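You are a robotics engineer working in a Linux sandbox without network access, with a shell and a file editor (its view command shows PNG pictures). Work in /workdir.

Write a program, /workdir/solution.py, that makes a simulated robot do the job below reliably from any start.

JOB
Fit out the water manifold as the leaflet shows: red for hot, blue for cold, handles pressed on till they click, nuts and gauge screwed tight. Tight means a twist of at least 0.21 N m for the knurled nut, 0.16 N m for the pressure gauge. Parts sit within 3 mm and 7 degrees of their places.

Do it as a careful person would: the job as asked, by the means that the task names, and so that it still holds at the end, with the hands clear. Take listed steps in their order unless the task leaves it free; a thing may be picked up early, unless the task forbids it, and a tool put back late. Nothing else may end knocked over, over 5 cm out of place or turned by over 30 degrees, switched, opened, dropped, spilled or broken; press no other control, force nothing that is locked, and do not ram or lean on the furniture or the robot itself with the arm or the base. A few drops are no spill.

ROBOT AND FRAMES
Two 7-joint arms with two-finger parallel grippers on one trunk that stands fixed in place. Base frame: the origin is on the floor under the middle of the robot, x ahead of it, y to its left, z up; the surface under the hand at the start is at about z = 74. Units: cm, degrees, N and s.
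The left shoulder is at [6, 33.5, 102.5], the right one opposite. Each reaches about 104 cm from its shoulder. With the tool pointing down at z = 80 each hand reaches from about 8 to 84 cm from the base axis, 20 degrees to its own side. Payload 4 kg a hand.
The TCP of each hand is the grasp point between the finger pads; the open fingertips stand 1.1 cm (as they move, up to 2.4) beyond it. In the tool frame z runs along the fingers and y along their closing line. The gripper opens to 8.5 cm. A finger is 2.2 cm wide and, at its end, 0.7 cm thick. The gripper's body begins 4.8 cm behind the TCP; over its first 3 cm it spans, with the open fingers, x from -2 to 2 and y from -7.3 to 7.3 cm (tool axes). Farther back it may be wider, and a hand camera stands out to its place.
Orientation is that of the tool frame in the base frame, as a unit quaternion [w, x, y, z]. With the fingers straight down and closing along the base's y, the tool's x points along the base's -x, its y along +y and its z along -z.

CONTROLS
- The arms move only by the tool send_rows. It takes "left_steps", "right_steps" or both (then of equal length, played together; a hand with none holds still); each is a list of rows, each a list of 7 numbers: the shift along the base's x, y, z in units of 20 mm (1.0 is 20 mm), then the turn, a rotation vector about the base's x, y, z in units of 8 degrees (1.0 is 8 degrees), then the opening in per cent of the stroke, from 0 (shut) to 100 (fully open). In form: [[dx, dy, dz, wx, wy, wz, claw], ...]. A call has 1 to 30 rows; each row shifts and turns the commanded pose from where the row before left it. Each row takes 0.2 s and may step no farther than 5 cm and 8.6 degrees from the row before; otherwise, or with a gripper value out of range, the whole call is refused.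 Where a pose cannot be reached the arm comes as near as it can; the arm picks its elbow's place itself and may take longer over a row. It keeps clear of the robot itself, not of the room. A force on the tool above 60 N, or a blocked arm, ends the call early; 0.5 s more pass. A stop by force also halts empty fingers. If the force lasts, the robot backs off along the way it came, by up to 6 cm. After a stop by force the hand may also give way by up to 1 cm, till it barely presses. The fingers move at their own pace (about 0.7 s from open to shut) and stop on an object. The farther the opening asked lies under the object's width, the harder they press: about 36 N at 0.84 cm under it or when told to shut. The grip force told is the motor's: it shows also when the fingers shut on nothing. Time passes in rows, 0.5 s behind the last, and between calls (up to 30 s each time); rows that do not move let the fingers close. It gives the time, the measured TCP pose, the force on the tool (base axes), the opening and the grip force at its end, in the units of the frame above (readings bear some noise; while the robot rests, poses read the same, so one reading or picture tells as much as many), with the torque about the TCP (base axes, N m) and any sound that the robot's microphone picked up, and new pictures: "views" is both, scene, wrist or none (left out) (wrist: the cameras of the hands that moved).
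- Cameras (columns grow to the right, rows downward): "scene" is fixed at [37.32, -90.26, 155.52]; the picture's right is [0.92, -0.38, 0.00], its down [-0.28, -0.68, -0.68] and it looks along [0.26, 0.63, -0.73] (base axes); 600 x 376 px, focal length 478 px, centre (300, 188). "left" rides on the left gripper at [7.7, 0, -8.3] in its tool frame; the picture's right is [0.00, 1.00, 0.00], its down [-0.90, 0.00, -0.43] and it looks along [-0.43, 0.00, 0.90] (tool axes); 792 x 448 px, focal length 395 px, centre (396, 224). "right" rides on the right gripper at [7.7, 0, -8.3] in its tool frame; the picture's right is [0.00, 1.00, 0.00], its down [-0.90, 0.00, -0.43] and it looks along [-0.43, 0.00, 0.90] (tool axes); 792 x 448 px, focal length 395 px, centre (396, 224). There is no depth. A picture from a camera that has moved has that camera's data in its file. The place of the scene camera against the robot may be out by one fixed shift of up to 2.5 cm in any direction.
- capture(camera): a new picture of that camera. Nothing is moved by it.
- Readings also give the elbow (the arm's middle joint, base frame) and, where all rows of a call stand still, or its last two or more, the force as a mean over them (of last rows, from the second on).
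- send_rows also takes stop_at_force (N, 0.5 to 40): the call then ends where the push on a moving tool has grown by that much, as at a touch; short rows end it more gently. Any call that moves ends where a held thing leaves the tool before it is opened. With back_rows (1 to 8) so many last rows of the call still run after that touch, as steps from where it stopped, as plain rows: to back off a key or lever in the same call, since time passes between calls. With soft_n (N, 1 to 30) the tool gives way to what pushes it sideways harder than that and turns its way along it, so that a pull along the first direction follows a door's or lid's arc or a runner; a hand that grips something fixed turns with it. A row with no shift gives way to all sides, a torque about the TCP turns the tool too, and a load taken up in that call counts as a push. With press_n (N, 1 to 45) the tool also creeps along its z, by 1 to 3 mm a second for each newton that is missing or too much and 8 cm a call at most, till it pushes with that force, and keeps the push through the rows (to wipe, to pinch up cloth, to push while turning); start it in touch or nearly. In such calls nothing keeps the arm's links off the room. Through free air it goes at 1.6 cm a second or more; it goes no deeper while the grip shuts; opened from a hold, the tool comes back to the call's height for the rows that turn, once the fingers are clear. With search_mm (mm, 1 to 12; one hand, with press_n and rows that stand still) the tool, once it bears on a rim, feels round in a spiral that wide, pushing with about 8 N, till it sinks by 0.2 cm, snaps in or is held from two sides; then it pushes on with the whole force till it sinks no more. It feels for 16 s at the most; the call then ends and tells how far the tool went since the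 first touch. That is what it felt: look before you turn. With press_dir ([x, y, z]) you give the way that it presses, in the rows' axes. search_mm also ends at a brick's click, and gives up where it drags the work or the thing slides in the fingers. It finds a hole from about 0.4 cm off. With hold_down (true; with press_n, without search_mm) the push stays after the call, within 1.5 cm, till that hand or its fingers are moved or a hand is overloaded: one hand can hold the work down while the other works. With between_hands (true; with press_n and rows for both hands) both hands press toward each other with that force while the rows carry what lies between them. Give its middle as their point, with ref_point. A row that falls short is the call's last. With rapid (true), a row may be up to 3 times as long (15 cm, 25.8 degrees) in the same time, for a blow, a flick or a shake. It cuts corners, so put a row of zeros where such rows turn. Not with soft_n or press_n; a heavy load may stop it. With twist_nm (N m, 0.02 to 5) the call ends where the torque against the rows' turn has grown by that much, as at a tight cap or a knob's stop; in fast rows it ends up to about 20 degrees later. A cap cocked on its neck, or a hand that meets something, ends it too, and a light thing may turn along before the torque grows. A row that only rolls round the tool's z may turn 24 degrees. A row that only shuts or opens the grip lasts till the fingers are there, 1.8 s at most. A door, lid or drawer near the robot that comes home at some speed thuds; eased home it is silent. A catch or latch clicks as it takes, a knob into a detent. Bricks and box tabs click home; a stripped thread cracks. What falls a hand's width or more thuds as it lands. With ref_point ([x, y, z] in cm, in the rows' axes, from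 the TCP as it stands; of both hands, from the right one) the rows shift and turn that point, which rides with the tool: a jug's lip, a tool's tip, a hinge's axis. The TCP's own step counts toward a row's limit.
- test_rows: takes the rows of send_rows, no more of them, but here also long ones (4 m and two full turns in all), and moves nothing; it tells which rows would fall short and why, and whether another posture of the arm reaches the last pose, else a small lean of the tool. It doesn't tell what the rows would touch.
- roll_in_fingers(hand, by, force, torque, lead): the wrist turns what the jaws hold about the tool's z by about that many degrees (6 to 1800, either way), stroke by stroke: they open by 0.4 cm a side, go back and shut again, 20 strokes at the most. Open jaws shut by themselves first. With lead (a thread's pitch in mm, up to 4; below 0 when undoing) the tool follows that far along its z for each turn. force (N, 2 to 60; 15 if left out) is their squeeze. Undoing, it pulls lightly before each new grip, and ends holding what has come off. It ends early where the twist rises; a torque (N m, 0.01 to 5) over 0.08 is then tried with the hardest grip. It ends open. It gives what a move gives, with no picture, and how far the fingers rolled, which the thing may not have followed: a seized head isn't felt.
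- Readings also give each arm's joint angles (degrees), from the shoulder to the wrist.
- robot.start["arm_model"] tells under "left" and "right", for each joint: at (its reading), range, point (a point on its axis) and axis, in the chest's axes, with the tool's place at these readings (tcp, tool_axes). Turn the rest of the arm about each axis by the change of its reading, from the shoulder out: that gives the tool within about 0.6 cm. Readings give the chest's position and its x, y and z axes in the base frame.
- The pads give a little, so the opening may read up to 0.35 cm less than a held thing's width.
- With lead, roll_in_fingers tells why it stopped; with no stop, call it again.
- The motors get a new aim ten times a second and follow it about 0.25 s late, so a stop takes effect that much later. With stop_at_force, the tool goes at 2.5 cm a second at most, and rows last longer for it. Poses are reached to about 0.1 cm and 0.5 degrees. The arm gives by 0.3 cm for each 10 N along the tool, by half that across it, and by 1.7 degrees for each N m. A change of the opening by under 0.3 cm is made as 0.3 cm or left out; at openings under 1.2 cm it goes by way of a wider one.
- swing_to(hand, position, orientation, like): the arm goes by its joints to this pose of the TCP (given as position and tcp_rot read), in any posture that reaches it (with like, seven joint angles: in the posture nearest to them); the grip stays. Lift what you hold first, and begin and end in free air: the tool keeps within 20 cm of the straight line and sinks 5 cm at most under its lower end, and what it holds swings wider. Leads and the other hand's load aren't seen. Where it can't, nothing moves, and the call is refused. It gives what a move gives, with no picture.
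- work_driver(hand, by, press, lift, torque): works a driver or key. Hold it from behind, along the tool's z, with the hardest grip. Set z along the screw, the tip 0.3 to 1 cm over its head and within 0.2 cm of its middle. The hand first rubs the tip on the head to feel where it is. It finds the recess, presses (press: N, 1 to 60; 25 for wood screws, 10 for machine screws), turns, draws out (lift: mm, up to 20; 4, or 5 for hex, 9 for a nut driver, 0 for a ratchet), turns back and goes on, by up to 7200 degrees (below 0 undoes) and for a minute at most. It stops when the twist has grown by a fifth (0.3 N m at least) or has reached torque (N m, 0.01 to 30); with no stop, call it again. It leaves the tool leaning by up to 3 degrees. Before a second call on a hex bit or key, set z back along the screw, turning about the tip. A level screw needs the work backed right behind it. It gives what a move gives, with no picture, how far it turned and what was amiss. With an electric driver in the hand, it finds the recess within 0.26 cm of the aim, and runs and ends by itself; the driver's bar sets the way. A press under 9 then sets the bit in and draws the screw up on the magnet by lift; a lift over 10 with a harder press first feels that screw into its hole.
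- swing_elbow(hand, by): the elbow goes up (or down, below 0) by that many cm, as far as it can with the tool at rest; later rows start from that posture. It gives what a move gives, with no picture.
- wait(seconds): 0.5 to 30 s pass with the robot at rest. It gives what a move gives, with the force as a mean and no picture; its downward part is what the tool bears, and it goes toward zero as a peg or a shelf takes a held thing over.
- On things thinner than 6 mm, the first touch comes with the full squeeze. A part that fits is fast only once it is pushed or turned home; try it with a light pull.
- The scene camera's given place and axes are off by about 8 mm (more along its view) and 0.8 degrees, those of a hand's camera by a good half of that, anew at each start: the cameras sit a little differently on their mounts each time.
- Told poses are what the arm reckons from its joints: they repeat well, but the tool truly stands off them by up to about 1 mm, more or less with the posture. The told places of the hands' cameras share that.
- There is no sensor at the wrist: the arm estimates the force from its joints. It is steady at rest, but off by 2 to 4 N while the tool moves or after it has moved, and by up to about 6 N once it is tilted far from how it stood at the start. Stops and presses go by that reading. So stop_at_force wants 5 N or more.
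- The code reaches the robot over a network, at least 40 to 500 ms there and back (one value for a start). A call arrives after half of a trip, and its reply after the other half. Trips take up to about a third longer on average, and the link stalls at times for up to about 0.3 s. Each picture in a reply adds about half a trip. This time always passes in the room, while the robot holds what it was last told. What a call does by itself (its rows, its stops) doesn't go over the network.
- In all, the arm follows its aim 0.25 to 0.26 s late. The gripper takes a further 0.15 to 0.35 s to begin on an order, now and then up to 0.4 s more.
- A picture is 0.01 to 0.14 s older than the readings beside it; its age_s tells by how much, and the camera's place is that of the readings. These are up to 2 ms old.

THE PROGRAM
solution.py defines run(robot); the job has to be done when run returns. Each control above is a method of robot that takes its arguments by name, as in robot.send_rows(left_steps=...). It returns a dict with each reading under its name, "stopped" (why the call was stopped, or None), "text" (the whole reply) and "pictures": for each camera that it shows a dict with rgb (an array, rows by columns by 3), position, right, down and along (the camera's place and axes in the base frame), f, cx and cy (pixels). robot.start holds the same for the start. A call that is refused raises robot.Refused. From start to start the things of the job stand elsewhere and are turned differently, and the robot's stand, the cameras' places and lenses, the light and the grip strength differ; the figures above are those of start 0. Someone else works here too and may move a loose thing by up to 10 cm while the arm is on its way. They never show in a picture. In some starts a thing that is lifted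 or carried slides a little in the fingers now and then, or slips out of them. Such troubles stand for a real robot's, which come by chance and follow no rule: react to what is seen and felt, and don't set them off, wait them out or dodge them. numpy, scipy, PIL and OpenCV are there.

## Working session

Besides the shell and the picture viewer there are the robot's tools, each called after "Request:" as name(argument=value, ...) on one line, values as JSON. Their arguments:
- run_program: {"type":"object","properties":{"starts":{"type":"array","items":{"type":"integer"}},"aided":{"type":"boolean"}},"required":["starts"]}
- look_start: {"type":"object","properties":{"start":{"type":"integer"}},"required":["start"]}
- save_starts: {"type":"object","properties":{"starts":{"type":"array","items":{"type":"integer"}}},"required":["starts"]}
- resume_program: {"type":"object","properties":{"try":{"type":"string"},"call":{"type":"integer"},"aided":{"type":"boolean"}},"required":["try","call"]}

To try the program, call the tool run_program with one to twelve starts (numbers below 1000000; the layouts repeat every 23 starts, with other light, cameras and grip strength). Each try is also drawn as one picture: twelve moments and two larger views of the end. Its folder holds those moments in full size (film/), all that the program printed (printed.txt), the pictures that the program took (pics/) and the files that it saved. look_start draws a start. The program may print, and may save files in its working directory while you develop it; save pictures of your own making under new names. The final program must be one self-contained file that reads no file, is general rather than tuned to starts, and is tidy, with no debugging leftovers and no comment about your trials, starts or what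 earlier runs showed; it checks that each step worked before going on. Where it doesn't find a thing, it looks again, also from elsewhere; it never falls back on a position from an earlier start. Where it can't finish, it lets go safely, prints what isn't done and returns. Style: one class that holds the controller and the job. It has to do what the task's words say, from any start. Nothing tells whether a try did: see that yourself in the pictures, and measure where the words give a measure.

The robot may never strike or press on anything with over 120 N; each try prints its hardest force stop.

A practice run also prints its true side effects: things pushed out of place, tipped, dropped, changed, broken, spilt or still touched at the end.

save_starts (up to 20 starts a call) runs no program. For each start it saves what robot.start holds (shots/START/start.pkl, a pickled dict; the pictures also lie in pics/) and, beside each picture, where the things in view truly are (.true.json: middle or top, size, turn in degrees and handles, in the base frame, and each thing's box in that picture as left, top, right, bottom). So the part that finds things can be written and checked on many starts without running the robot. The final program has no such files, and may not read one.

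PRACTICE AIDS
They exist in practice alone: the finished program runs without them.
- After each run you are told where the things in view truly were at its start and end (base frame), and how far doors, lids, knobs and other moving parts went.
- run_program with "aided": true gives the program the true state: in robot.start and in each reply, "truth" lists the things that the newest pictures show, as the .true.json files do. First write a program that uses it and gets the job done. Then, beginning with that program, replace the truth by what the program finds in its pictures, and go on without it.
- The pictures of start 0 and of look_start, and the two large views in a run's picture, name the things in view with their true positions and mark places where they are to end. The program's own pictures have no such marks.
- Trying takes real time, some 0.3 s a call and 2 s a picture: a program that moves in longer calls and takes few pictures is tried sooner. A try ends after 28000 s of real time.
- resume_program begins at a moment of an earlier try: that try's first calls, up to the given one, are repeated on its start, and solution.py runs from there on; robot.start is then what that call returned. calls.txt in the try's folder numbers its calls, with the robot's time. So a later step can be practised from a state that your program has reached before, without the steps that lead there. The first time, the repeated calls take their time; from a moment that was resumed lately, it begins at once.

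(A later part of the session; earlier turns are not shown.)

```bash
cd /workdir && sed -n 860,1400p dev/main.py
```

```text
            along, across = np.linalg.svd(pipes - pipes.mean(0))[2]
            offsets = np.stack([MAP_X, MAP_Y], 2) - pipes.mean(0)
            rack = self.covered & (np.abs(offsets @ along) < 20) & (np.abs(offsets @ across) < 2.2)
            clutter &= cv2.dilate(rack.astype(np.uint8), disc(1.0)) == 0
            self.rack = rack
        self.clutter = clutter
        self.unclutter()

    def unclutter(self):
        for part in self.loose:
            self.clutter &= cv2.dilate(footprint(corners(part)).astype(np.uint8), disc(1.5)) == 0
        self.clutter = cv2.morphologyEx(self.clutter.astype(np.uint8), cv2.MORPH_OPEN, disc(0.5)) > 0

    def heights(self, without=()):
        """The height map with all parts on it but some."""
        heights = np.maximum(self.solid_heights, TABLE + RACK_TOP * self.rack + CLUTTER_TOP * self.clutter)
        for part in self.loose + self.fitted:
            if all(part is not other for other in without):
                for solid in SHAPES[part.kind].solids:
                    self.raise_map(heights, placed(part, solid))
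        return heights.astype(np.float32)

    def study_scene(self):
        self.park_left_arm()
        self.take_easy_posture()
        views = self.survey()
        self.learn_table_colour(views)
        self.manifold = self.spot_manifold(views)
        views += self.view_manifold()
        if self.measure_manifold(views) < 0.3:
            raise RuntimeError("the manifold was not found")
        self.map_scene(views)
        self.sort_out(self.detect(views))

    def refit(self, part, views):
        """A copy of a loose part, corrected and scored by new pictures."""
        spread = (0.4, 0.4, 1e-3, 1e-3, 1e-3, 8) if part.level else (0.15, 0.15, 0.1, 3, 3, 3)
        return self.judge(self.fit(posed(part), views, spread, (0.5, 0.3, 0.2, 0.12, 0.08, 0.08)), views)

    def refresh(self, views):
        """Brings the list of loose parts up to date with new pictures."""
        kept = []
        for part in self.loose:
            seen = self.views_of(part.centre, views)
            kept.append(self.refit(part, seen) if seen else part)
        kept = [part for part in kept if part.score > SURE]
        self.loose = kept + self.detect(views, known=kept)
        self.unclutter()

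    def look_around(self, point):
        """Looks at a place from three sides."""
        views, bearing = [], azimuth(point - SHOULDER)
        self.set_opening(8.5)
        for side in (-60, 0, 60):
            yaw = 180 + bearing + side
            eye = np.r_[point[:2], TABLE + 30] + turn("z", bearing + 1.5 * side) @ [-3 if side == 0 else 8, 0, 0]
            for _ in range(12):
                place = eye - tool_axes(yaw, -20) @ CAMERA_PLACE
                if posture(place, yaw, -20)[1] < 1.5:
                    break
                eye = eye + 0.12 * (np.array([55, -30, eye[2]]) - eye)
            self.travel((place, yaw, -20.0), views="wrist")
            views.append(self.view())
        self.refresh(views)

    def look_everywhere(self):
        self.set_opening(8.5)
        self.travel((np.array([45.0, -40.0, 100.0]), 180.0, 0.0))
        self.refresh(self.survey() + self.view_manifold())

    # ---------------------------------------------------------------- planning

    def room(self, without=()):
        """Height maps with the things on them widened: for the pads with much and little room, for the rest."""
        heights = self.heights(without)
        return [cv2.dilate(heights, disc(radius)) for radius in (0.5, 0.25, 0.75)]

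    @staticmethod
    def clear(room, tight, pose, widths):
        """Whether the hand is free at a pose, with its fingers anywhere between some openings."""
        axes = tool_axes(*pose[1:])
        for points, heights, margin in zip(hand_points(*np.round(widths, 1)), (room[tight], room[2]), (0.08, 0.4)):
            points = pose[0] + points @ axes.T
            if (points[:, 2] - heights[cell_of(points)]).min() < margin:
                return False
        return True

    @staticmethod
    def grip_on(part, yaw, pitch, aside=0.0):
        """Where the tool has to be to take a part with this yaw and pitch, and how wide the part is there.

        aside: for a handle, how far along its bar from the hub.
        """
        axes, kind = tool_axes(yaw, pitch), PARTS[part.kind]
        crosswise = abs(part.axes[:, 2] @ axes[:, 1]) < 0.2
        solid = placed(part, SHAPES[part.kind].solids[0]) if crosswise or aside else corners(part)
        spans = (solid - part.centre) @ axes[:, 1]
        if crosswise or aside:
            point = placed(part, np.array([aside, 0, kind.grip]))
        else:
            point = part.centre + axes[:, 1] * (spans.max() + spans.min()) / 2
        sin, cos = abs(np.sin(np.radians(pitch))), np.cos(np.radians(pitch))
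        depth = kind.depth if pitch == 0 and lean(part) < 10 else max(kind.depth, 0.9)
        share = min(1.0, (point[2] - corners(part)[:, 2].min() - 0.15) / (depth * cos + 1.1 * sin))
        width = np.ptp(spans)
        inside = np.array([np.sign(pitch) * 1.1 * (1 - share), 0, tip_length(width) - share * depth])
        return point - axes @ inside, width, crosswise and not aside

    def holds(self, part, room):
        """The ways in which the hand can take a part where it is, easiest first."""
        upright = lean(part) < 6 or lean(part) > 174
        pitches = (0, -8, -16, -24, -32, -39, -45, -50, -54, -58, 8, 16, 24, 32, 39, 45)
        round_part = upright and part.kind != "handle"
        square = 0.0 if round_part else azimuth(part.axes[:, 0 if part.kind == "handle" else 2])
        grips = [*product(square + np.arange(0, 360, 15), pitches, [0])]
        if part.kind == "handle":
            grips += product((square, square + 180), [0], (-2.35, 2.35))
        ways = [part]
        if part.kind in ("pipe", "ferrule"):
            ways = [way for way in (part, posed(part, axes=part.axes @ turn("x", 180))) if lean(way) < 174]
        found, yaw_now = [], self.yaw
        for way, (yaw, pitch, aside) in product(ways, grips):
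            place, width, crosswise = self.grip_on(way, yaw, pitch, aside)
            yaw, strain = posture(place, yaw, pitch)
            if width > 7.4 or strain + posture(place + 5 * UP, yaw, pitch, 73.2)[1] == np.inf:
                continue
            for tight, play in enumerate((1.6, 0.9)):
                if self.clear(room, tight, (place, yaw, pitch), (width, width + play)):
                    ahead = turn("z", yaw)[:, 0] @ way.axes[:, 2]
                    skew = 0 if round_part else round(abs((yaw - square + 45) % 90 - 45))
                    found.append(Record(
                        part=way, pose=(place, yaw, pitch), aside=aside, skew=skew, width=width, opening=width + play,
                        lean=np.degrees(np.arctan2(ahead, way.axes[2, 2])) if crosswise and not skew else None,
                        cost=strain + 1.5 * tight + abs(aside) + 3 * (skew > 0) + skew / 10 + abs(pitch) / 16
                        + abs(yaw - yaw_now) / 300))
                    break
        return sorted(found, key=lambda hold: hold.cost)

    @staticmethod
    def carried(hold, yaw, pitch, centre):
        """The tool pose that brings a held part's middle to a point, and the part as it is there."""
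        swing = tool_axes(yaw, pitch) @ tool_axes(*hold.pose[1:]).T
        return ((centre + swing @ (hold.pose[0] - hold.part.centre), yaw, pitch),
                posed(hold.part, centre=centre, axes=swing @ hold.part.axes))

    def way_onto(self, site, hold, room):
        """The best tool pose for fitting a part straight from a hold, with its cost, or None."""
        if hold.lean is None:
            return None
        pitch = hold.pose[2] + hold.lean
        if abs(pitch) > PARTS[site.kind].slant + 1 or site.kind == "handle" and hold.width > 2:
            return None
        options = []
        for yaw in azimuth(self.manifold.axes[:, 0]) + np.arange(0, 360, 180 if site.kind == "handle" else 15):
            (place, _, _), _ = self.carried(hold, yaw, pitch, site.centre)
            yaw, strain = posture(place, yaw, pitch)
            strain += posture(place + UP * (PARTS[site.kind].entry + 2.5), yaw, pitch, 73.0)[1]
            for tight in (0, 1):
                if strain < np.inf and self.clear(room, tight, (place, yaw, pitch), (hold.width, hold.width + 0.9)):
                    options.append((strain / 2 + 1.5 * tight + abs(yaw - 180) / 120, yaw, place))
                    break
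        cost, yaw, place = min(options, key=lambda option: option[0], default=(None,) * 3)
        return None if cost is None else (cost, (place, yaw, pitch))

    def free_spots(self, room, start, end):
        """Bare places on the table within easy reach, handiest between two points first."""
        bare = (self.table & (room[1] < TABLE + 0.1)).astype(np.uint8)
        radius = cv2.distanceTransform(bare, cv2.DIST_L2, 5) * CELL
        spots = np.stack([MAP_X, MAP_Y, np.full(MAP_X.shape, TABLE)], 2)
        reach = np.linalg.norm((spots - SHOULDER)[..., :2], axis=2)
        cost = (np.linalg.norm(spots - start, axis=2) + np.linalg.norm(spots - end, axis=2)) / 6 - np.minimum(radius, 8)
        cost[(radius < 3.5) | (reach < 30) | (reach > 66)] = np.inf
        chosen = []
        while len(chosen) < 40 and cost.min() < np.inf:
            chosen.append(spots[np.unravel_index(cost.argmin(), cost.shape)])
            cost[np.linalg.norm(spots - chosen[-1], axis=2) < 4] = np.inf
        return chosen

    def ways_down(self, hold, swing, spots, room):
        """Tool poses that set a part down on bare places after pitching it by an angle: cost, pose, part."""
        pitch = hold.pose[2] + swing
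        if not -60 < pitch < 51:
            return
        ways = [self.carried(hold, yaw, pitch, resting(self.carried(hold, yaw, pitch, 0 * UP)[1], 0).centre)
                for yaw in range(0, 360, 20)]
        for spot in spots:
            options = []
            for (offset, yaw, _), part in ways:
                yaw, strain = posture(spot + offset, yaw, pitch)
                if strain < 2 and self.clear(room, 0, (spot + offset, yaw, pitch), (hold.width, hold.width + 1.2)):
                    options.append((strain + abs(yaw - hold.pose[1]) / 200, (spot + offset, yaw, pitch),
                                    posed(part, centre=spot + part.centre)))
            yield from sorted(options, key=lambda option: option[0])

    def plan(self, part, site, stage):
        """A move for a part: "fit" it, "stand" it up, or "lay" it where it can be stood up."""
        room = self.room([part])
        mates = [other for other in self.fitted if np.linalg.norm((other.centre - site.centre)[:2]) < 1.5]
        site_room = self.room([part, *mates])
        spots = [] if stage == "fit" else self.free_spots(room, part.centre, site.centre)

        def can_be_fitted(then):
            return any(self.way_onto(site, hold, site_room) for hold in self.holds(then, room)[:12])

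        def can_be_righted(then):
            return any(hold.lean is not None and -60 < hold.pose[2] + hold.lean < 51 and hold.pose[2] <= 0
                       for hold in self.holds(then, room))

        def way(hold):
            if stage == "fit":
                return self.way_onto(site, hold, site_room)
            if stage == "stand":
                swings = [] if hold.lean is None or part.kind == "pipe" else [hold.lean]
                useful, patience = can_be_fitted, 6
            else:
                side = SHAPES[part.kind].rests[0] or 90
                swings = [0] if lean(part) < 115 or hold.lean is None else [hold.lean - side, hold.lean + side]
                useful, patience = can_be_righted, 100
            ways = (found for swing in swings for found in self.ways_down(hold, wrap(swing), spots, room))
            return next(((cost, pose) for cost, pose, then in islice(ways, patience) if useful(then)), None)

        tries = ((hold, way(hold)) for hold in self.holds(part, room)[:12 if stage == "lay" else None])
        options = list(islice((option for option in tries if option[1]), 4 if stage == "fit" else 2))
        if not options:
            return None
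        hold, (cost, pose) = min(options, key=lambda option: option[0].cost + option[1][0])
        return Record(stage=stage, part=part, hold=hold, pose=pose, cost=hold.cost + cost)

    # ---------------------------------------------------------------- handling

    def in_hand(self):
        """The held part in the base frame."""
        return posed(self.held, centre=self.tcp + self.axes @ self.held.centre, axes=self.axes @ self.held.axes)

    def pose_for(self, centre, yaw, pitch):
        """The tool pose that brings the held part's middle to a point."""
        return centre - tool_axes(yaw, pitch) @ self.held.centre, yaw, pitch

    def forget(self, part):
        self.loose = [other for other in self.loose if other is not part]

    def pick(self, plan):
        """Takes a part, after a last look at it. Returns whether it is in the hand."""
        hold = plan.hold
        self.travel(hold.pose, hold.opening, views="wrist")
        part = self.refit(hold.part, [self.view()])
        if part.score < SURE - 0.1 or np.linalg.norm(part.centre - hold.part.centre) > 0.6:
            self.forget(plan.part)
            return False
        _, yaw, pitch = hold.pose
        if pitch > 20:
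            part = hold.part
        if part.kind == "handle" or 6 < lean(part) < 174:
            yaw += azimuth((part.axes @ hold.part.axes.T)[:, 0])
        place, width, _ = self.grip_on(part, yaw, pitch, hold.aside)
        self.move([(np.r_[place[:2], self.tcp[2]], yaw, pitch)])
        self.forget(plan.part)
        if self.lower((place + 0.3 * UP, yaw, pitch), 10, stride=0.5):
            return False
        self.settle_at((place, yaw, pitch))
        place, axes = self.tcp, self.axes
        self.set_opening(0)
        if not (0.8 if hold.skew else width - 0.45) < self.width < width + 0.35:
            self.set_opening(hold.opening)
            return False
        centre = (part.centre - place) @ axes
        centre[1] -= (self.grip_on(part, yaw, pitch, hold.aside)[0] - place) @ axes[:, 1]
        self.held = posed(part, centre=centre, axes=axes.T @ part.axes, width=self.width)
        self.view()
        return True

    def release(self, play):
        part = self.in_hand()
        self.held = None
        self.set_opening(part.width + play)
        return part

    def set_down(self, pose):
        """Sets the held part down on the table."""
        self.travel(pose)
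        place, yaw, pitch = pose
        place = place + UP * (TABLE - corners(posed(self.held, centre=place + tool_axes(yaw, pitch) @ self.held.centre,
                                                    axes=tool_axes(yaw, pitch) @ self.held.axes))[:, 2].min())
        if not self.lower((place + 0.5 * UP, yaw, pitch), 8, stride=0.5):
            self.lower((place - 0.15 * UP, yaw, pitch), 6, stride=0.12)
        part = self.release(1.2)
        self.loose.append(posed(resting(part, TABLE), level=True))

    def put_on(self, site, pose):
        """Brings the held part onto its place and pushes it home; returns whether it went there."""
        kind = PARTS[site.kind]
        self.travel(pose, views="wrist")
        self.check_hold(self.view())
        seat, yaw, pitch = self.pose_for(site.centre, *pose[1:])
        self.settle_at((seat + UP * (kind.entry + 0.35), yaw, pitch))
        self.lower((seat - 0.1 * UP, yaw, pitch), 7, stride=0.25)
        if site.kind == "handle":
            for options in ({}, {"search_mm": 4}):
                if "snap" in self.press(35, 6, **options) or self.tcp[2] < seat[2] + 0.15:
                    return True
            return False
        if self.tcp[2] > seat[2] + min(0.35, kind.entry - 0.3):
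            self.press(10, search_mm=5)
            if self.tcp[2] > seat[2] + 0.3:
                self.lower((np.r_[self.tcp[:2], seat[2] - 0.1], yaw, pitch), 9)
        return self.tcp[2] < seat[2] + 0.3

    def check_hold(self, view):
        pass

    def stroke(self, site):
        """The pitch, and the yaws from first to last, of the longest stroke that screws a part in."""
        mates = [other for other in self.fitted if np.linalg.norm((other.centre - site.centre)[:2]) < 1.5]
        room, middle = [self.heights(mates)] * 3, 180 + azimuth(site.centre - SHOULDER)
        best = (0.0, [middle + 15, middle, middle - 15])
        for pitch in (0, -3, -6, -10, -15, -20):
            for half in range(105, 15, -15):
                yaws = middle + np.arange(half, -half - 1, -15)
                grips = [(yaw, *self.grip_on(site, yaw, pitch)) for yaw in yaws]
                if len(yaws) > len(best[1]) + 2 * (len(best[1]) > 3) and all(
                        posture(place, yaw, pitch)[1] < np.inf
                        and self.clear(room, 1, (place, yaw, pitch), (width + 0.5,))
                        for yaw, place, width, _ in grips):
                    best = (pitch, yaws)
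        return best

    def twist(self):
        """The torque that the tool reads against a clockwise turn."""
        return self.reading["right_ft_torque"][2]

    def screw(self, site):
        """Screws a nut or the gauge in, stroke by stroke; returns how far it turned till it was tight, or None."""
        kind = PARTS[site.kind]
        pitch, yaws = self.stroke(site)
        width, turned = self.grip_on(site, yaws[0], pitch)[1], 0.0

        def at(yaw, ahead=0.0):
            depth = min(kind.screw, THREAD_PITCH * (turned + ahead) / 360)
            return self.grip_on(posed(site, centre=site.centre - UP * depth), yaw, pitch)[0], yaw, pitch

        def regrip(yaw, opening):
            self.set_opening(width + 0.6)
            self.move([at(between) for between in np.linspace(self.yaw, yaw, int(abs(yaw - self.yaw) / 30) + 2)], stride=1.0)
            self.settle_at(at(yaw), 0.08)
            unloaded = self.twist()
            self.set_opening(opening)
            if abs(self.width - width) > 0.35:
                raise RuntimeError(f"the {site.kind} is not between the fingers")
            return unloaded

        while turned < 1800:
            regrip(yaws[0], width - 0.3)
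            stopped = self.play(self.rows_along([at(yaw, yaws[0] - yaw) for yaw in yaws[1:]], sweep=8.5), twist_nm=0.35)
            turned += yaws[0] - self.yaw
            if stopped:
                yaw = max(self.yaw, yaws[-1] + 24)
                unloaded = regrip(yaw, 0)
                for step in range(2, 26, 2):
                    self.play(self.rows_along([at(self.yaw - 2.5)]) + self.still(2))
                    if self.twist() - unloaded > kind.twist:
                        self.set_opening(width + 0.6)
                        return turned
                turned += yaw - self.yaw
        self.set_opening(width + 0.6)
        return None

    # ---------------------------------------------------------------- the job

    def sites(self):
        """What goes where, in the leaflet's order."""
        def site(kind, colour, x, y):
            return Record(kind=kind, colour=colour, axes=self.manifold.axes,
                          centre=placed(self.manifold, np.array([x, y, PARTS[kind].seat])))

        sides = [("red" if y > 0 else "blue", y) for y in BRANCHES]
        return ([site("handle", colour, STEM_X, y) for colour, y in sides] + [site("gauge", "plain", PORT_X, 0)]
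                + [site("pipe", colour, 0, y) for colour, y in sides]
                + [site("ferrule", "brass", 0, y) for y in BRANCHES] + [site("nut", "plain", 0, y) for y in BRANCHES])

    def next_plan(self, site):
        """The easiest move with any part that belongs on a site."""
        parts = [part for part in self.loose if (part.kind, part.colour) == (site.kind, site.colour)]
        wanted = sum((other.kind, other.colour) == (site.kind, site.colour) for other in self.open_sites)
        parts = sorted(parts, key=lambda part: -part.score)[:wanted]
        for stage in ("fit", "stand", "lay"):
            plans = [plan for part in parts if (plan := self.plan(part, site, stage))]
            if plans:
                return min(plans, key=lambda plan: plan.cost)
        return None

    def install(self, site):
        """Fits one part, whatever it takes; returns whether it is fitted."""
        lost_at, searches = None, 0
        for _ in range(12):
            try:
                if lost_at is not None:
                    point, lost_at = lost_at, None
                    self.look_around(point)
                plan = self.next_plan(site)
                if plan is None:
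                    searches += 1
                    if searches > 2:
                        return False
                    self.look_everywhere()
                elif not self.pick(plan):
                    lost_at = plan.part.centre
                elif plan.stage != "fit":
                    self.set_down(plan.pose)
                    lost_at = self.loose[-1].centre if plan.hold.skew else None
                elif self.put_on(site, plan.pose):
                    self.release(0.7)
                    if not PARTS[site.kind].screw or self.screw(site):
                        self.fitted.append(posed(site, centre=site.centre - UP * PARTS[site.kind].screw))
                        self.look([(self.tcp + 6 * UP, self.yaw, self.pitch)])
                        return True
                    return False
                else:
                    self.view()
                    self.release(0.9)
                    return False
            except RuntimeError as trouble:
                print(f"{site.kind}: {str(trouble)[:70]}")
                lost_at = self.tcp
                self.held = None
                if "out of reach" in str(trouble):
                    self.play(self.rows_along([(np.r_[self.tcp[:2], max(self.tcp[2], TABLE + 20)], self.yaw, self.pitch)]))
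                    self.take_easy_posture()
        return False

    def run(self):
        self.study_scene()
        self.open_sites = self.sites()
        for site in list(self.open_sites):
            if self.install(site):
                self.open_sites = [other for other in self.open_sites if other is not site]
        self.travel((self.manifold.centre + 22 * UP, 180.0, 0.0), 8.5)
        self.view_manifold()
        self.travel((np.array([45.0, -40.0, 100.0]), 180.0, 0.0), 8.5)
        for site in self.open_sites:
            print(f"Not done: the {site.colour} {site.kind} at {site.centre.round(1)}")


def run(robot):
    ManifoldFitter(robot).run()
```

```bash
cd /workdir && cat dev/d2.py dev/off.py dev/ev.py dev/calls.py; echo ------; cat tmp/a2.py tmp/t6.py; nproc; free -g; ls runs | tail -30
```

```text
import pickle, traceback, time
class Tap:
    def __init__(s, robot): s.r=robot; s.start=robot.start; s.calls=[]; s.tag=''
    def __getattr__(s, name):
        def call(**kw):
            out=getattr(s.r,name)(**kw)
            s.calls.append(dict(name=name,tag=s.tag,kw={k:(len(v) if k.endswith('steps') else v) for k,v in kw.items()},**{k:v for k,v in out.items() if k not in('pictures','text') and not k.startswith(('left','chest'))}))
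            return out
        return call
class Dbg(ManifoldFitter):
    def say(s,*a):
        s.notes.append(f"[{len(s.robot.calls)} t{s.reading.get('time',0):.0f} v{len(s.log)}] "+' '.join(str(x) for x in a))
    def make_view(s,picture,tcp,width):
        last=s.robot.calls[-1]
        p=dict(picture); p['jpg']=cv2.imencode('.jpg',p.pop('rgb'),[cv2.IMWRITE_JPEG_QUALITY,97,cv2.IMWRITE_JPEG_SAMPLING_FACTOR,cv2.IMWRITE_JPEG_SAMPLING_FACTOR_444])[1]
        s.log.append(dict(p,tcp=tcp,w=width,name=s.robot.tag,truth=last.get('truth'),J=s.reading['right_joint angles'],held=s.held and posed(s.held),call=len(s.robot.calls),
                          loose=[posed(q) for q in s.loose],fitted=[posed(q) for q in s.fitted]))
        return super().make_view(picture,tcp,width)
def brief(x):
    if isinstance(x,Record):
        if hasattr(x,'stage'): return f"<{x.stage} {brief(x.part)} hold{np.round(x.hold.pose[1:])} sk{x.hold.skew} as{x.hold.aside} -> {x.pose[0].round(1)}{np.round(x.pose[1:])}>"
        if hasattr(x,'kind'): return f"{x.kind}{x.centre.round(2)} l{lean(x):.0f}"+(f" s{x.score:.2f}" if hasattr(x,'score') else '')
        return '..'
    if isinstance(x,np.ndarray): return str(x.round(2))
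    if isinstance(x,(tuple,list)): return '('+','.join(brief(y) for y in x[:4])+')'
    if isinstance(x,(float,np.floating)): return f"{x:.2f}"
    return str(x)
def traced(name):
    def method(s,*a,**k):
        tag,s.robot.tag=s.robot.tag,name
        try: out=getattr(ManifoldFitter,name)(s,*a,**k)
        except Exception as e: s.say(name,brief(a),'RAISED',repr(e)[:200]); raise
        finally: s.robot.tag=tag
        s.say(name,brief(a) if name not in QUIET else '','=>',brief(out),'| tcp',s.tcp.round(2),'w',s.width)
        return out
    setattr(Dbg,name,method)
QUIET=('pick','set_down','put_on','screw','check_hold','refresh')
for n in TRACE if 'TRACE' in globals() else ('study_scene','next_plan','pick','set_down','put_on','press','check_hold','screw','look_around','look_everywhere','install','check_site','take_off','inspect'):
    if hasattr(ManifoldFitter,n): traced(n)
def run(robot):
    np.set_printoptions(suppress=True,linewidth=200)
    f=Dbg(Tap(robot)); f.log=[]; f.notes=[]
    try: f.run()
    except Exception: f.notes.append(traceback.format_exc()); print(traceback.format_exc()[-400:])
    finally:
        open('notes.txt','w').write('\n'.join(f.notes))
        pickle.dump(f.log,open('log.pkl','wb')); pickle.dump(f.robot.calls,open('calls.pkl','wb'))
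        pickle.dump({k:v for k,v in vars(f).items() if k not in('robot','log','notes','reading')},open('state.pkl','wb'))
import sys; sys.path.insert(0,'dev')
from show import *
import main; from main import *
import time,glob
np.set_printoptions(suppress=True,precision=2,linewidth=170)
PAL=np.array([[0,0,0],[60,140,60],[0,0,255],[255,60,0],[0,170,230],[170,170,170],[255,255,255],[70,70,70]],np.uint8)
def fitter(): return ManifoldFitter(Record(start={}))
def views(f,L): return [f.make_view(p,p['tcp'],p['w']) for p in L]
def draw(f,v,p,things,boxes=False,crop=None,scale=1):
    im=cv2.resize(p['rgb'][:,:,::-1].copy(),None,fx=scale,fy=scale,interpolation=cv2.INTER_CUBIC)
    for t in things:
        for q in f.outline(v,t)[1]: 
            x,y=((q+0.5)*scale-0.5).round().astype(int)
            if 0<=x<im.shape[1] and 0<=y<im.shape[0]: cv2.circle(im,(int(x),int(y)),0 if scale<3 else 1,(255,255,0),-1)
    if boxes:
        for b in boxes:
            h=cv2.convexHull(((f.project(v,b)+.5)*scale-.5).astype(np.int32)); cv2.polylines(im,[h],True,(255,0,255),1)
    if crop is not None:
        c=f.project(v,crop[0]); r=crop[1]*v.focal/np.linalg.norm(crop[0]-f.camera(v)[0])
        im=cv2.getRectSubPix(im,(int(2*r*scale),)*2,tuple(((c+.5)*scale-.5).tolist())); im=cv2.resize(im,(crop[2],)*2,interpolation=cv2.INTER_AREA if im.shape[0]>crop[2] else cv2.INTER_LINEAR)
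    return im
def setup(r,sl=slice(0,8),cl=slice(8,12)):
    L=load(r); f=fitter(); V=views(f,L); f.learn_table_colour(V[sl]); f.manifold=f.spot_manifold(V[sl]); c0=f.manifold.centre.copy()
    sup=f.measure_manifold(V[sl]+V[cl])
    print(r,c0[:2],f.manifold.centre[:2],round(azimuth(f.manifold.axes[:,0]),2),round(sup,2),f.mount.place-CAMERA_PLACE,Rotation.from_matrix(CAMERA_AXES.T@f.mount.axes).as_rotvec(degrees=True))
    return f,L,views(f,L)

def truth(L):
    T=[]
    for p in L:
        for t in p.get('truth') or []:
            if not any(t['name']==u['name'] and np.linalg.norm(np.subtract(t['centre'],u['centre']))<0.5 for u in T): T.append(t)
    return T
def compare(parts,T,verbose=False):
    out=[];used=set()
    for p in parts:
        c=[(np.linalg.norm(p.centre-t['centre']),i) for i,t in enumerate(T) if p.kind in t['name'] and (p.colour not in('red','blue') or p.colour in t['name'])]
        d,i=min(c,default=(99,0))
        if d<1.5: used.add(i)
        if verbose or d>0.2 or p.score<0.62: print('   ',p.kind,p.colour,p.centre,round(lean(p)),'score',round(p.score,2),p.level,'err',(p.centre-T[i]['centre']) if d<1.5 else 'NONE')
        if d<1.5: out.append((p.kind,*(p.centre-T[i]['centre']),p.score))
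    for i,t in enumerate(T):
        if i not in used and any(k in t['name'] for k in('handle','nut','gauge','ferrule',' pipe')): print('    MISSED',t)
    return out
def hmap(H,f=None):
    im=cv2.applyColorMap((np.clip((H-74)/10,0,1)**0.6*255).astype(np.uint8),cv2.COLORMAP_JET)
    if f is not None: im[~f.table&(H<74.1)]=0
    return im[::-1,::-1].copy()
def restore(run):
    f=fitter(); vars(f).update(pickle.load(open(f'{path(run)}/state.pkl','rb'))); return f,load(run)
def nearest(T,part):
    c=[(np.linalg.norm(part.centre-t['centre']),i) for i,t in enumerate(T or []) if part.kind in t['name']]
    d,i=min(c,default=(99,0)); return T[i] if d<2.5 else None
def held_at(v,p): h=p['held']; return posed(h,centre=v.tcp+v.tool@h.centre,axes=v.tool@h.axes)
HOME={'right_position':[50,-30,100],'right_tcp_rot':[0,1,0,0],'right_joint angles':[0]*7,'right_grip_width':8.5}
def at(run,i):
    f,L=restore(run); f.reading=dict(HOME); f.loose=L[i]['loose']; f.fitted=L[i]['fitted']; f.held=None
    f.open_sites=[s for s in f.sites() if not any(s.kind==q.kind and np.linalg.norm(s.centre-q.centre)<1 for q in f.fitted)]
    return f,L
import sys,glob,re
for d in sorted(glob.glob(f'runs/{sys.argv[1]}_start*'),key=lambda d:int(d.split('start')[1])):
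    N=open(d+'/notes.txt').read().split('\n'); out=[]; plan=''
    for l in N:
        head=l.split(']')[0][1:]; v=head.split()[-1] if head else ''; rest=l.split('] ',1)[-1]
        if rest.startswith('next_plan'):
            plan=rest.split('=> ')[-1].split(' | ')[0]
            if plan=='None': out.append(f"{v} NOPLAN {re.match(r'next_plan .(\w+)',rest)[1]}")
        elif 'RAISED' in l: out.append(f"{v} c{head.split()[0]} {rest.split()[0]} {l.split('RAISED')[1][14:75]}")
        elif re.match(r'(pick|put_on|screw|check_site|inspect)\b.*=> (False|None)',rest): out.append(f"{v} c{head.split()[0]} {rest.split()[0]}F "+(re.sub(r'\s+',' ',plan)[:75] if not rest.startswith('screw') else ''))
        elif 'Traceback' in l or 'Error' in l and not l.startswith('['): out.append(l)
    print(d.split('start')[1]+':',' ; '.join(out))
import sys; sys.path.insert(0,'dev')
from show import *
from scipy.spatial.transform import Rotation
np.set_printoptions(suppress=True,precision=2,linewidth=200)
C=pickle.load(open(f'{path(sys.argv[1])}/calls.pkl','rb'))
base={'name','tag','kw','time','right_position','right_tcp_rot','right_force','right_ft_torque','right_grip_width','right_finger_force','right_joint angles','right_elbow','truth','stopped'}
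for i in eval(sys.argv[2]):
    c=C[i]
    if 'right_position' not in c: print(i,c['name']); continue
    A=Rotation.from_quat(np.roll(c['right_tcp_rot'],-1)).as_matrix()
    kw={k:v for k,v in c['kw'].items() if k not in('views','hand','press_dir')}
    print(i,c['tag'],c['name'] if c['name']!='send_rows' else '',*[f'{k[:9]}={v}' for k,v in kw.items()],f"t{c['time']:.0f}",np.array(c['right_position']),f"y{np.degrees(np.arctan2(A[1,1],A[0,1]))-90:.0f} p{np.degrees(np.arctan2(-A[2,0],-A[2,2])):.1f} w{c['right_grip_width']}",'F',np.round(c['right_force']),
      ('J',np.round(c['right_joint angles']).astype(int).tolist()) if len(sys.argv)>3 else '',(c['stopped'] or '')[:110],{k[:60]:str(v)[:200] for k,v in c.items() if k not in base} or '')
------
exec(open('dev/off.py').read())
from multiprocessing import Pool
def job(r):
    import io,contextlib
    o=io.StringIO()
    with contextlib.redirect_stdout(o):
        L=load(r)[:12]; f=fitter(); f.reading={'right_position':[50,-30,100],'right_tcp_rot':[0,1,0,0],'right_joint angles':[0]*7,'right_grip_width':8.5}
        V=views(f,L); f.learn_table_colour(V[:8]); f.manifold=f.spot_manifold(V[:8]); sup=f.measure_manifold(V); t=time.time()
        f.map_scene(V); found=f.detect(V); f.sort_out(found)
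        print(r,f.manifold.centre[:2],round(sup,2),len(f.loose),round(time.time()-t),'s','fakes',[round(p.score,2) for p in found if all(p is not q for q in f.loose)],'min',round(min(p.score for p in f.loose),2))
        T=truth(L); used=set()
        for p in f.loose:
            t=nearest(T,p)
            if (t is None and p.kind!='gauge') or t and np.linalg.norm(p.centre-t['centre'])>0.25 or p.score<0.72: print('   ',p.kind,p.colour,p.centre.round(1),round(lean(p)),round(p.score,2),'' if t is None else p.centre-t['centre'])
            if t: used.add(id(t))
        for t in T:
            if id(t) not in used and any(k in t['name'] for k in('handle','nut','gauge','ferrule',' pipe')): print('    MISSED',t['name'],t['centre'])
        pickle.dump({k:v for k,v in vars(f).items() if k!='robot'},open(f'tmp/state_{r}.pkl','wb'))
    return o.getvalue()
if __name__=='__main__':
    cv2.setNumThreads(1)
    rs=[d[5:] for a in sys.argv[1:] for d in sorted(glob.glob(f'runs/{a}'),key=lambda d:int(d.split('start')[1]))]
    with Pool(2) as P:
        for s in P.imap(job,rs): print(s,end='')
exec(open('dev/off.py').read())
import pickle
def dry(f,quiet=False):
    f.open_sites=f.sites(); out=[]
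    for site in list(f.open_sites):
        for k in range(4):
            t=time.time(); p=f.next_plan(site)
            if p is None: print(site.kind,'NO PLAN',[q.centre.round() for q in f.loose if q.kind==site.kind]); break
            if not quiet: print(site.kind,p.stage,p.part.centre[:2].round(),np.round(p.hold.pose[1:]),p.hold.aside,'->',p.pose[0][:2].round(),np.round(p.pose[1:]),round(p.cost,1),round(time.time()-t,1))
            out.append(f"{site.kind[0]}{p.stage[0]}{p.hold.pose[2]:.0f}/{p.pose[2]:.0f}")
            f.forget(p.part); f.yaw=p.pose[1]
            if p.stage=='fit': f.fitted.append(site); break
            sw=tool_axes(*p.pose[1:])@tool_axes(*p.hold.pose[1:]).T
            f.loose.append(posed(p.hold.part,centre=p.pose[0]+sw@(p.hold.part.centre-p.hold.pose[0]),axes=sw@p.hold.part.axes))
        f.open_sites=[o for o in f.open_sites if o is not site]
    if quiet: print(' '.join(out))
if __name__=='__main__':
  for r in ('010_start8','010_start14'):
    f=fitter(); vars(f).update(pickle.load(open(f'tmp/state_{r}.pkl','rb'))); dry(f)
2
               total        used        free      shared  buff/cache   available
Mem:               3           0           3           0           0           3
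Swap:              0           0           0
010_start21
010_start8
012_start115
012_start116
012_start117
012_start118
012_start119
012_start120
012_start121
012_start122
012_start123
012_start124
012_start125
012_start126
013_start1
014_start1
015_start1
016_start0
016_start10
016_start11
016_start14
016_start2
016_start3
016_start4
016_start5
016_start6
016_start7
016_start8
016_start9
017_start14
```

View /workdir/start0/pics/000_scene.png

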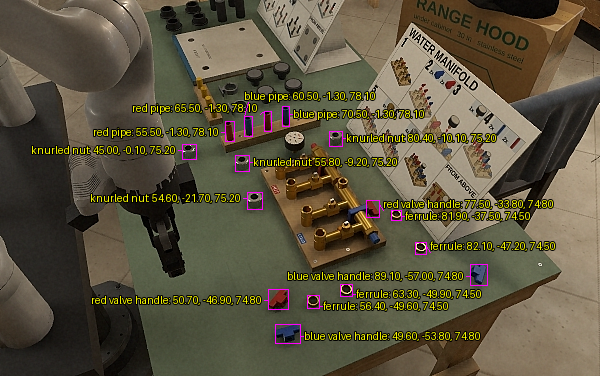

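```bash
cd /workdir && python dev/ev.py 016 | cut -c1-1500; cat dev/show.py; ls tmp | head -80; du -sh runs; df -h /workdir | tail -1
```

```text
0: v12 NOPLAN handle ; v24 NOPLAN handle ; v36 NOPLAN handle ; v49 c111 pickF <lay handle[ 89.08 -56.91 74.79] l103 s0.78 hold[204. -39.] sk15 as0 -> [ 6 ; v52 NOPLAN handle ; v64 NOPLAN handle ; v76 NOPLAN handle ; v127 c711 screwF 
2: v20 NOPLAN handle ; v32 NOPLAN handle ; v44 NOPLAN handle ; v45 c88 pickF <stand handle[ 62.14 -47.73 74.79] l103 s0.77 hold[104. 45.] sk0 as0 -> [ 6 ; v57 c144 pickF <stand handle[ 68.42 -47.78 74.79] l103 s0.70 hold[39. 45.] sk0 as0 -> [ 67 ; v114 NOPLAN nut ; v126 NOPLAN nut ; v138 NOPLAN nut
3: v20 NOPLAN handle ; v32 NOPLAN handle ; v44 NOPLAN handle ; v107 c646 screwF 
4: v19 c60 put_onF <fit handle[ 56.04 -50.93 75.25] l0 s0.74 hold[130. 0.] sk0 as0 -> [ 63.3 - ; v39 c158 set_down 'stopped in row 6 (right hand): the held thing left the tool; ; v44 c170 set_down 'stopped in row 8 (right hand): the held thing left the tool; ; v100 c596 pickF <fit nut[61.71 10.13 75.2 ] l0 s0.87 hold[255. -8.] sk0 as0 -> [ 57.3 -27.6
5: v18 NOPLAN handle ; v30 NOPLAN handle ; v42 NOPLAN handle ; v59 NOPLAN gauge ; v71 NOPLAN gauge ; v83 NOPLAN gauge ; v83 c185 pick 'out of reach') ; v111 c282 pickF <fit ferrule[ 52.95 -12.89 74.5 ] l0 s0.87 hold[225. 0.] sk0 as0 -> [ 62.5  ; v134 NOPLAN nut ; v146 NOPLAN nut ; v158 NOPLAN nut
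6: v20 NOPLAN handle ; v32 NOPLAN handle ; v44 NOPLAN handle ; v45 c91 pickF <stand handle[ 65.33 -39.19 74.79] l103 s0.75 hold[ 9. 45.] sk0 as0 -> [ 67
7: 
8: v41 c175 pickF <fit gauge[52.51 -5.77 76.5 ] l90 s0.78 hold[120. 45.] sk0 as0 -> [ 77.4 -2 ; v45 c180 pickF <fit gauge[52.58 -5.85 76.5 ] l90 s0.79 hold[120. 45.] sk0 as0 -> [ 77.3 -2 ; v49 c185 pickF <fit gauge[52.56 -5.85 76.5 ] l90 s0.78 hold[120. 45.] sk0 as0 -> [ 77.3 -2 ; v53 c190 pickF <fit gauge[52.57 -5.86 76.5 ] l90 s0.78 hold[120. 45.] sk0 as0 -> [ 77.3 -2 ; v57 c195 pickF <fit gauge[52.56 -5.84 76.5 ] l90 s0.78 hold[120. 45.] sk0 as0 -> [ 77.3 -2 ; v61 c200 pickF <fit gauge[52.55 -5.85 76.5 ] l90 s0.78 hold[120. 45.] sk0 as0 -> [ 77.3 -2 ; v65 c205 pickF <fit gauge[52.56 -5.86 76.5 ] l90 s0.78 hold[120. 45.] sk0 as0 -> [ 77.3 -2 ; v69 c210 pickF <fit gauge[52.55 -5.86 76.5 ] l90 s0.79 hold[120. 45.] sk0 as0 -> [ 77.3 -2 ; v73 c215 pickF <fit gauge[52.57 -5.87 76.5 ] l90 s0.80 hold[120. 45.] sk0 as0 -> [ 77.3 -2 ; v77 c220 pickF <fit gauge[52.57 -5.86 76.5 ] l90 s0.79 hold[120. 45.] sk0 as0 -> [ 77.3 -2 ; v81 c225 pickF <fit gauge[52.56 -5.86 76.5 ] l90 s0.78 hold[120. 45.] sk0 as0 -> [ 77.3 -2 ; v95 c276 put_on 'stopped in row 2 (right hand): the held thing left the tool; ; v114 NOPLAN ferrule ; v126 NOPLAN ferrule ; v138 NOPLAN ferrule ; v139 c375 pickF <fit nut[ 56.91 -16.79 75.2 ] l0 s0.79 hold[135. 0.] sk0 as0 -> [ 67.5 -17. ; v145 c471 screwF  ; v148 c558 screwF  ; v151 c629 screwF 
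9: v86 c481 screwF 
10: v13 c15 pickF <lay handle[ 68.56 -53.95 74.79] l103 s0.82 hold[120. 0.] sk0 as0 -> [ 69.  ; v62 NOPLAN pipe ; v74 NOPLAN pipe ; v86 NOPLAN pipe ; v98 NOPLAN ferrule ; v110 NOPLAN ferrule ; v122 NOPLAN ferrule ; v129 c563 screwF 
11: v20 NOPLAN handle ; v32 NOPLAN handle ; v44 NOPLAN handle ; v52 NOPLAN handle ; v64 NOPLAN handle ; v76 NOPLAN handle ; v80 c226 pick 'out of reach') ; v122 c474 screwF  ; v125 c583 screwF  ; v128 c673 screwF 
14: v46 c195 pickF <lay gauge[ 75.77 -11.28 76.5 ] l90 s0.74 hold[182. -8.] sk0 as0 -> [ 45.8  ; v50 c200 pickF <lay gauge[ 75.78 -11.3 76.5 ] l90 s0.76 hold[182. -8.] sk0 as0 -> [ 45.8 - ; v54 c205 pickF <lay gauge[ 75.77 -11.31 76.5 ] l90 s0.77 hold[182. -8.] sk0 as0 -> [ 45.8  ; v58 c210 pickF <lay gauge[ 75.77 -11.31 76.5 ] l90 s0.77 hold[182. -8.] sk0 as0 -> [ 45.8  ; v62 c215 pickF <lay gauge[ 75.76 -11.31 76.5 ] l90 s0.75 hold[181. -8.] sk0 as0 -> [ 45.8  ; v66 c220 pickF <lay gauge[ 75.78 -11.31 76.5 ] l90 s0.76 hold[182. -8.] sk0 as0 -> [ 45.8  ; v70 c225 pickF <lay gauge[ 75.76 -11.34 76.5 ] l90 s0.78 hold[182. -8.] sk0 as0 -> [ 45.8  ; v74 c230 pickF <lay gauge[ 75.77 -11.33 76.5 ] l90 s0.78 hold[182. -8.] sk0 as0 -> [ 45.8  ; v78 c235 pickF <lay gauge[ 75.76 -11.32 76.5 ] l90 s0.80 hold[182. -8.] sk0 as0 -> [ 45.8  ; v82 c240 pickF <lay gauge[ 75.76 -11.34 76.5 ] l90 s0.79 hold[182. -8.] sk0 as0 -> [ 45.8  ; v86 c245 pickF <lay gauge[ 75.77 -11.34 76.5 ] l90 s0.79 hold[182. -8.] sk0 as0 -> [ 45.8  ; v90 c250 pickF <lay gauge[ 75.77 -11.35 76.5 ] l90 s0.78 hold[182. -8.] sk0 as0 -> [ 45.8  ; v129 c511 screwF 
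import sys,pickle,cv2,numpy as np
import glob
def path(run): return (glob.glob(f'runs/{run}')+glob.glob(f'runs/*_start{run}'))[-1] if '_' in str(run) else sorted(glob.glob(f'runs/*_start{run}'))[-1]
class Lazy(dict):
    def __missing__(s,k):
        if k=='rgb': return cv2.imdecode(s['jpg'],1)
        raise KeyError(k)
def load(run): return [Lazy(p) for p in pickle.load(open(f'{path(run)}/log.pkl','rb'))]
def mont(ims,cols,out='tmp/v.png',scale=1):
    h=max(i.shape[0] for i in ims); w=max(i.shape[1] for i in ims)
    ims=[cv2.copyMakeBorder(i,0,h-i.shape[0],0,w-i.shape[1],0) for i in ims]
    while len(ims)%cols: ims.append(np.zeros_like(ims[0]))
    m=np.vstack([np.hstack(ims[i:i+cols]) for i in range(0,len(ims),cols)])
    if scale!=1: m=cv2.resize(m,None,fx=scale,fy=scale,interpolation=cv2.INTER_CUBIC if scale>1 else cv2.INTER_AREA)
    cv2.imwrite(out,m)
if __name__=='__main__':
    L=load(sys.argv[1]); idx=eval(sys.argv[2]); cols=int(sys.argv[3]); sc=float(sys.argv[4]) if len(sys.argv)>4 else 1
    crop=eval(sys.argv[5]) if len(sys.argv)>5 else None
    ims=[]
    for i in idx:
        im=L[i]['rgb'][:,:,::-1].copy()
        if crop: im=im[crop[1]:crop[3],crop[0]:crop[2]].copy()
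        cv2.putText(im,str(i)+' '+L[i].get('name',''),(3,12),0,0.45,(0,255,255),1); ims.append(im)
    mont(ims,cols,scale=sc)
a1.py
a2.py
a3.py
a4.py
a5.py
a6.py
a7.py
a8.py
a9.py
b1.py
chroma.py
fit0.pkl
m0.png
m1.png
m2.png
m3.png
mk.py
mont.py
ov.py
state_010_start1.pkl
state_010_start14.pkl
state_010_start8.pkl
state_013_start1.pkl
state_016_start0.pkl
state_016_start10.pkl
state_016_start11.pkl
state_016_start14.pkl
state_016_start2.pkl
state_016_start3.pkl
state_016_start4.pkl
state_016_start5.pkl
state_016_start6.pkl
state_016_start7.pkl
state_016_start8.pkl
state_016_start9.pkl
t1.py
t2.py
t3.py
t4.py
t5.py
t6.py
t7.py
t8.py
tr.py
tri.py
v.png
v2.png
z.png
1.7G	runs
/dev/vda        252G  3.3G   78G   5% /
```

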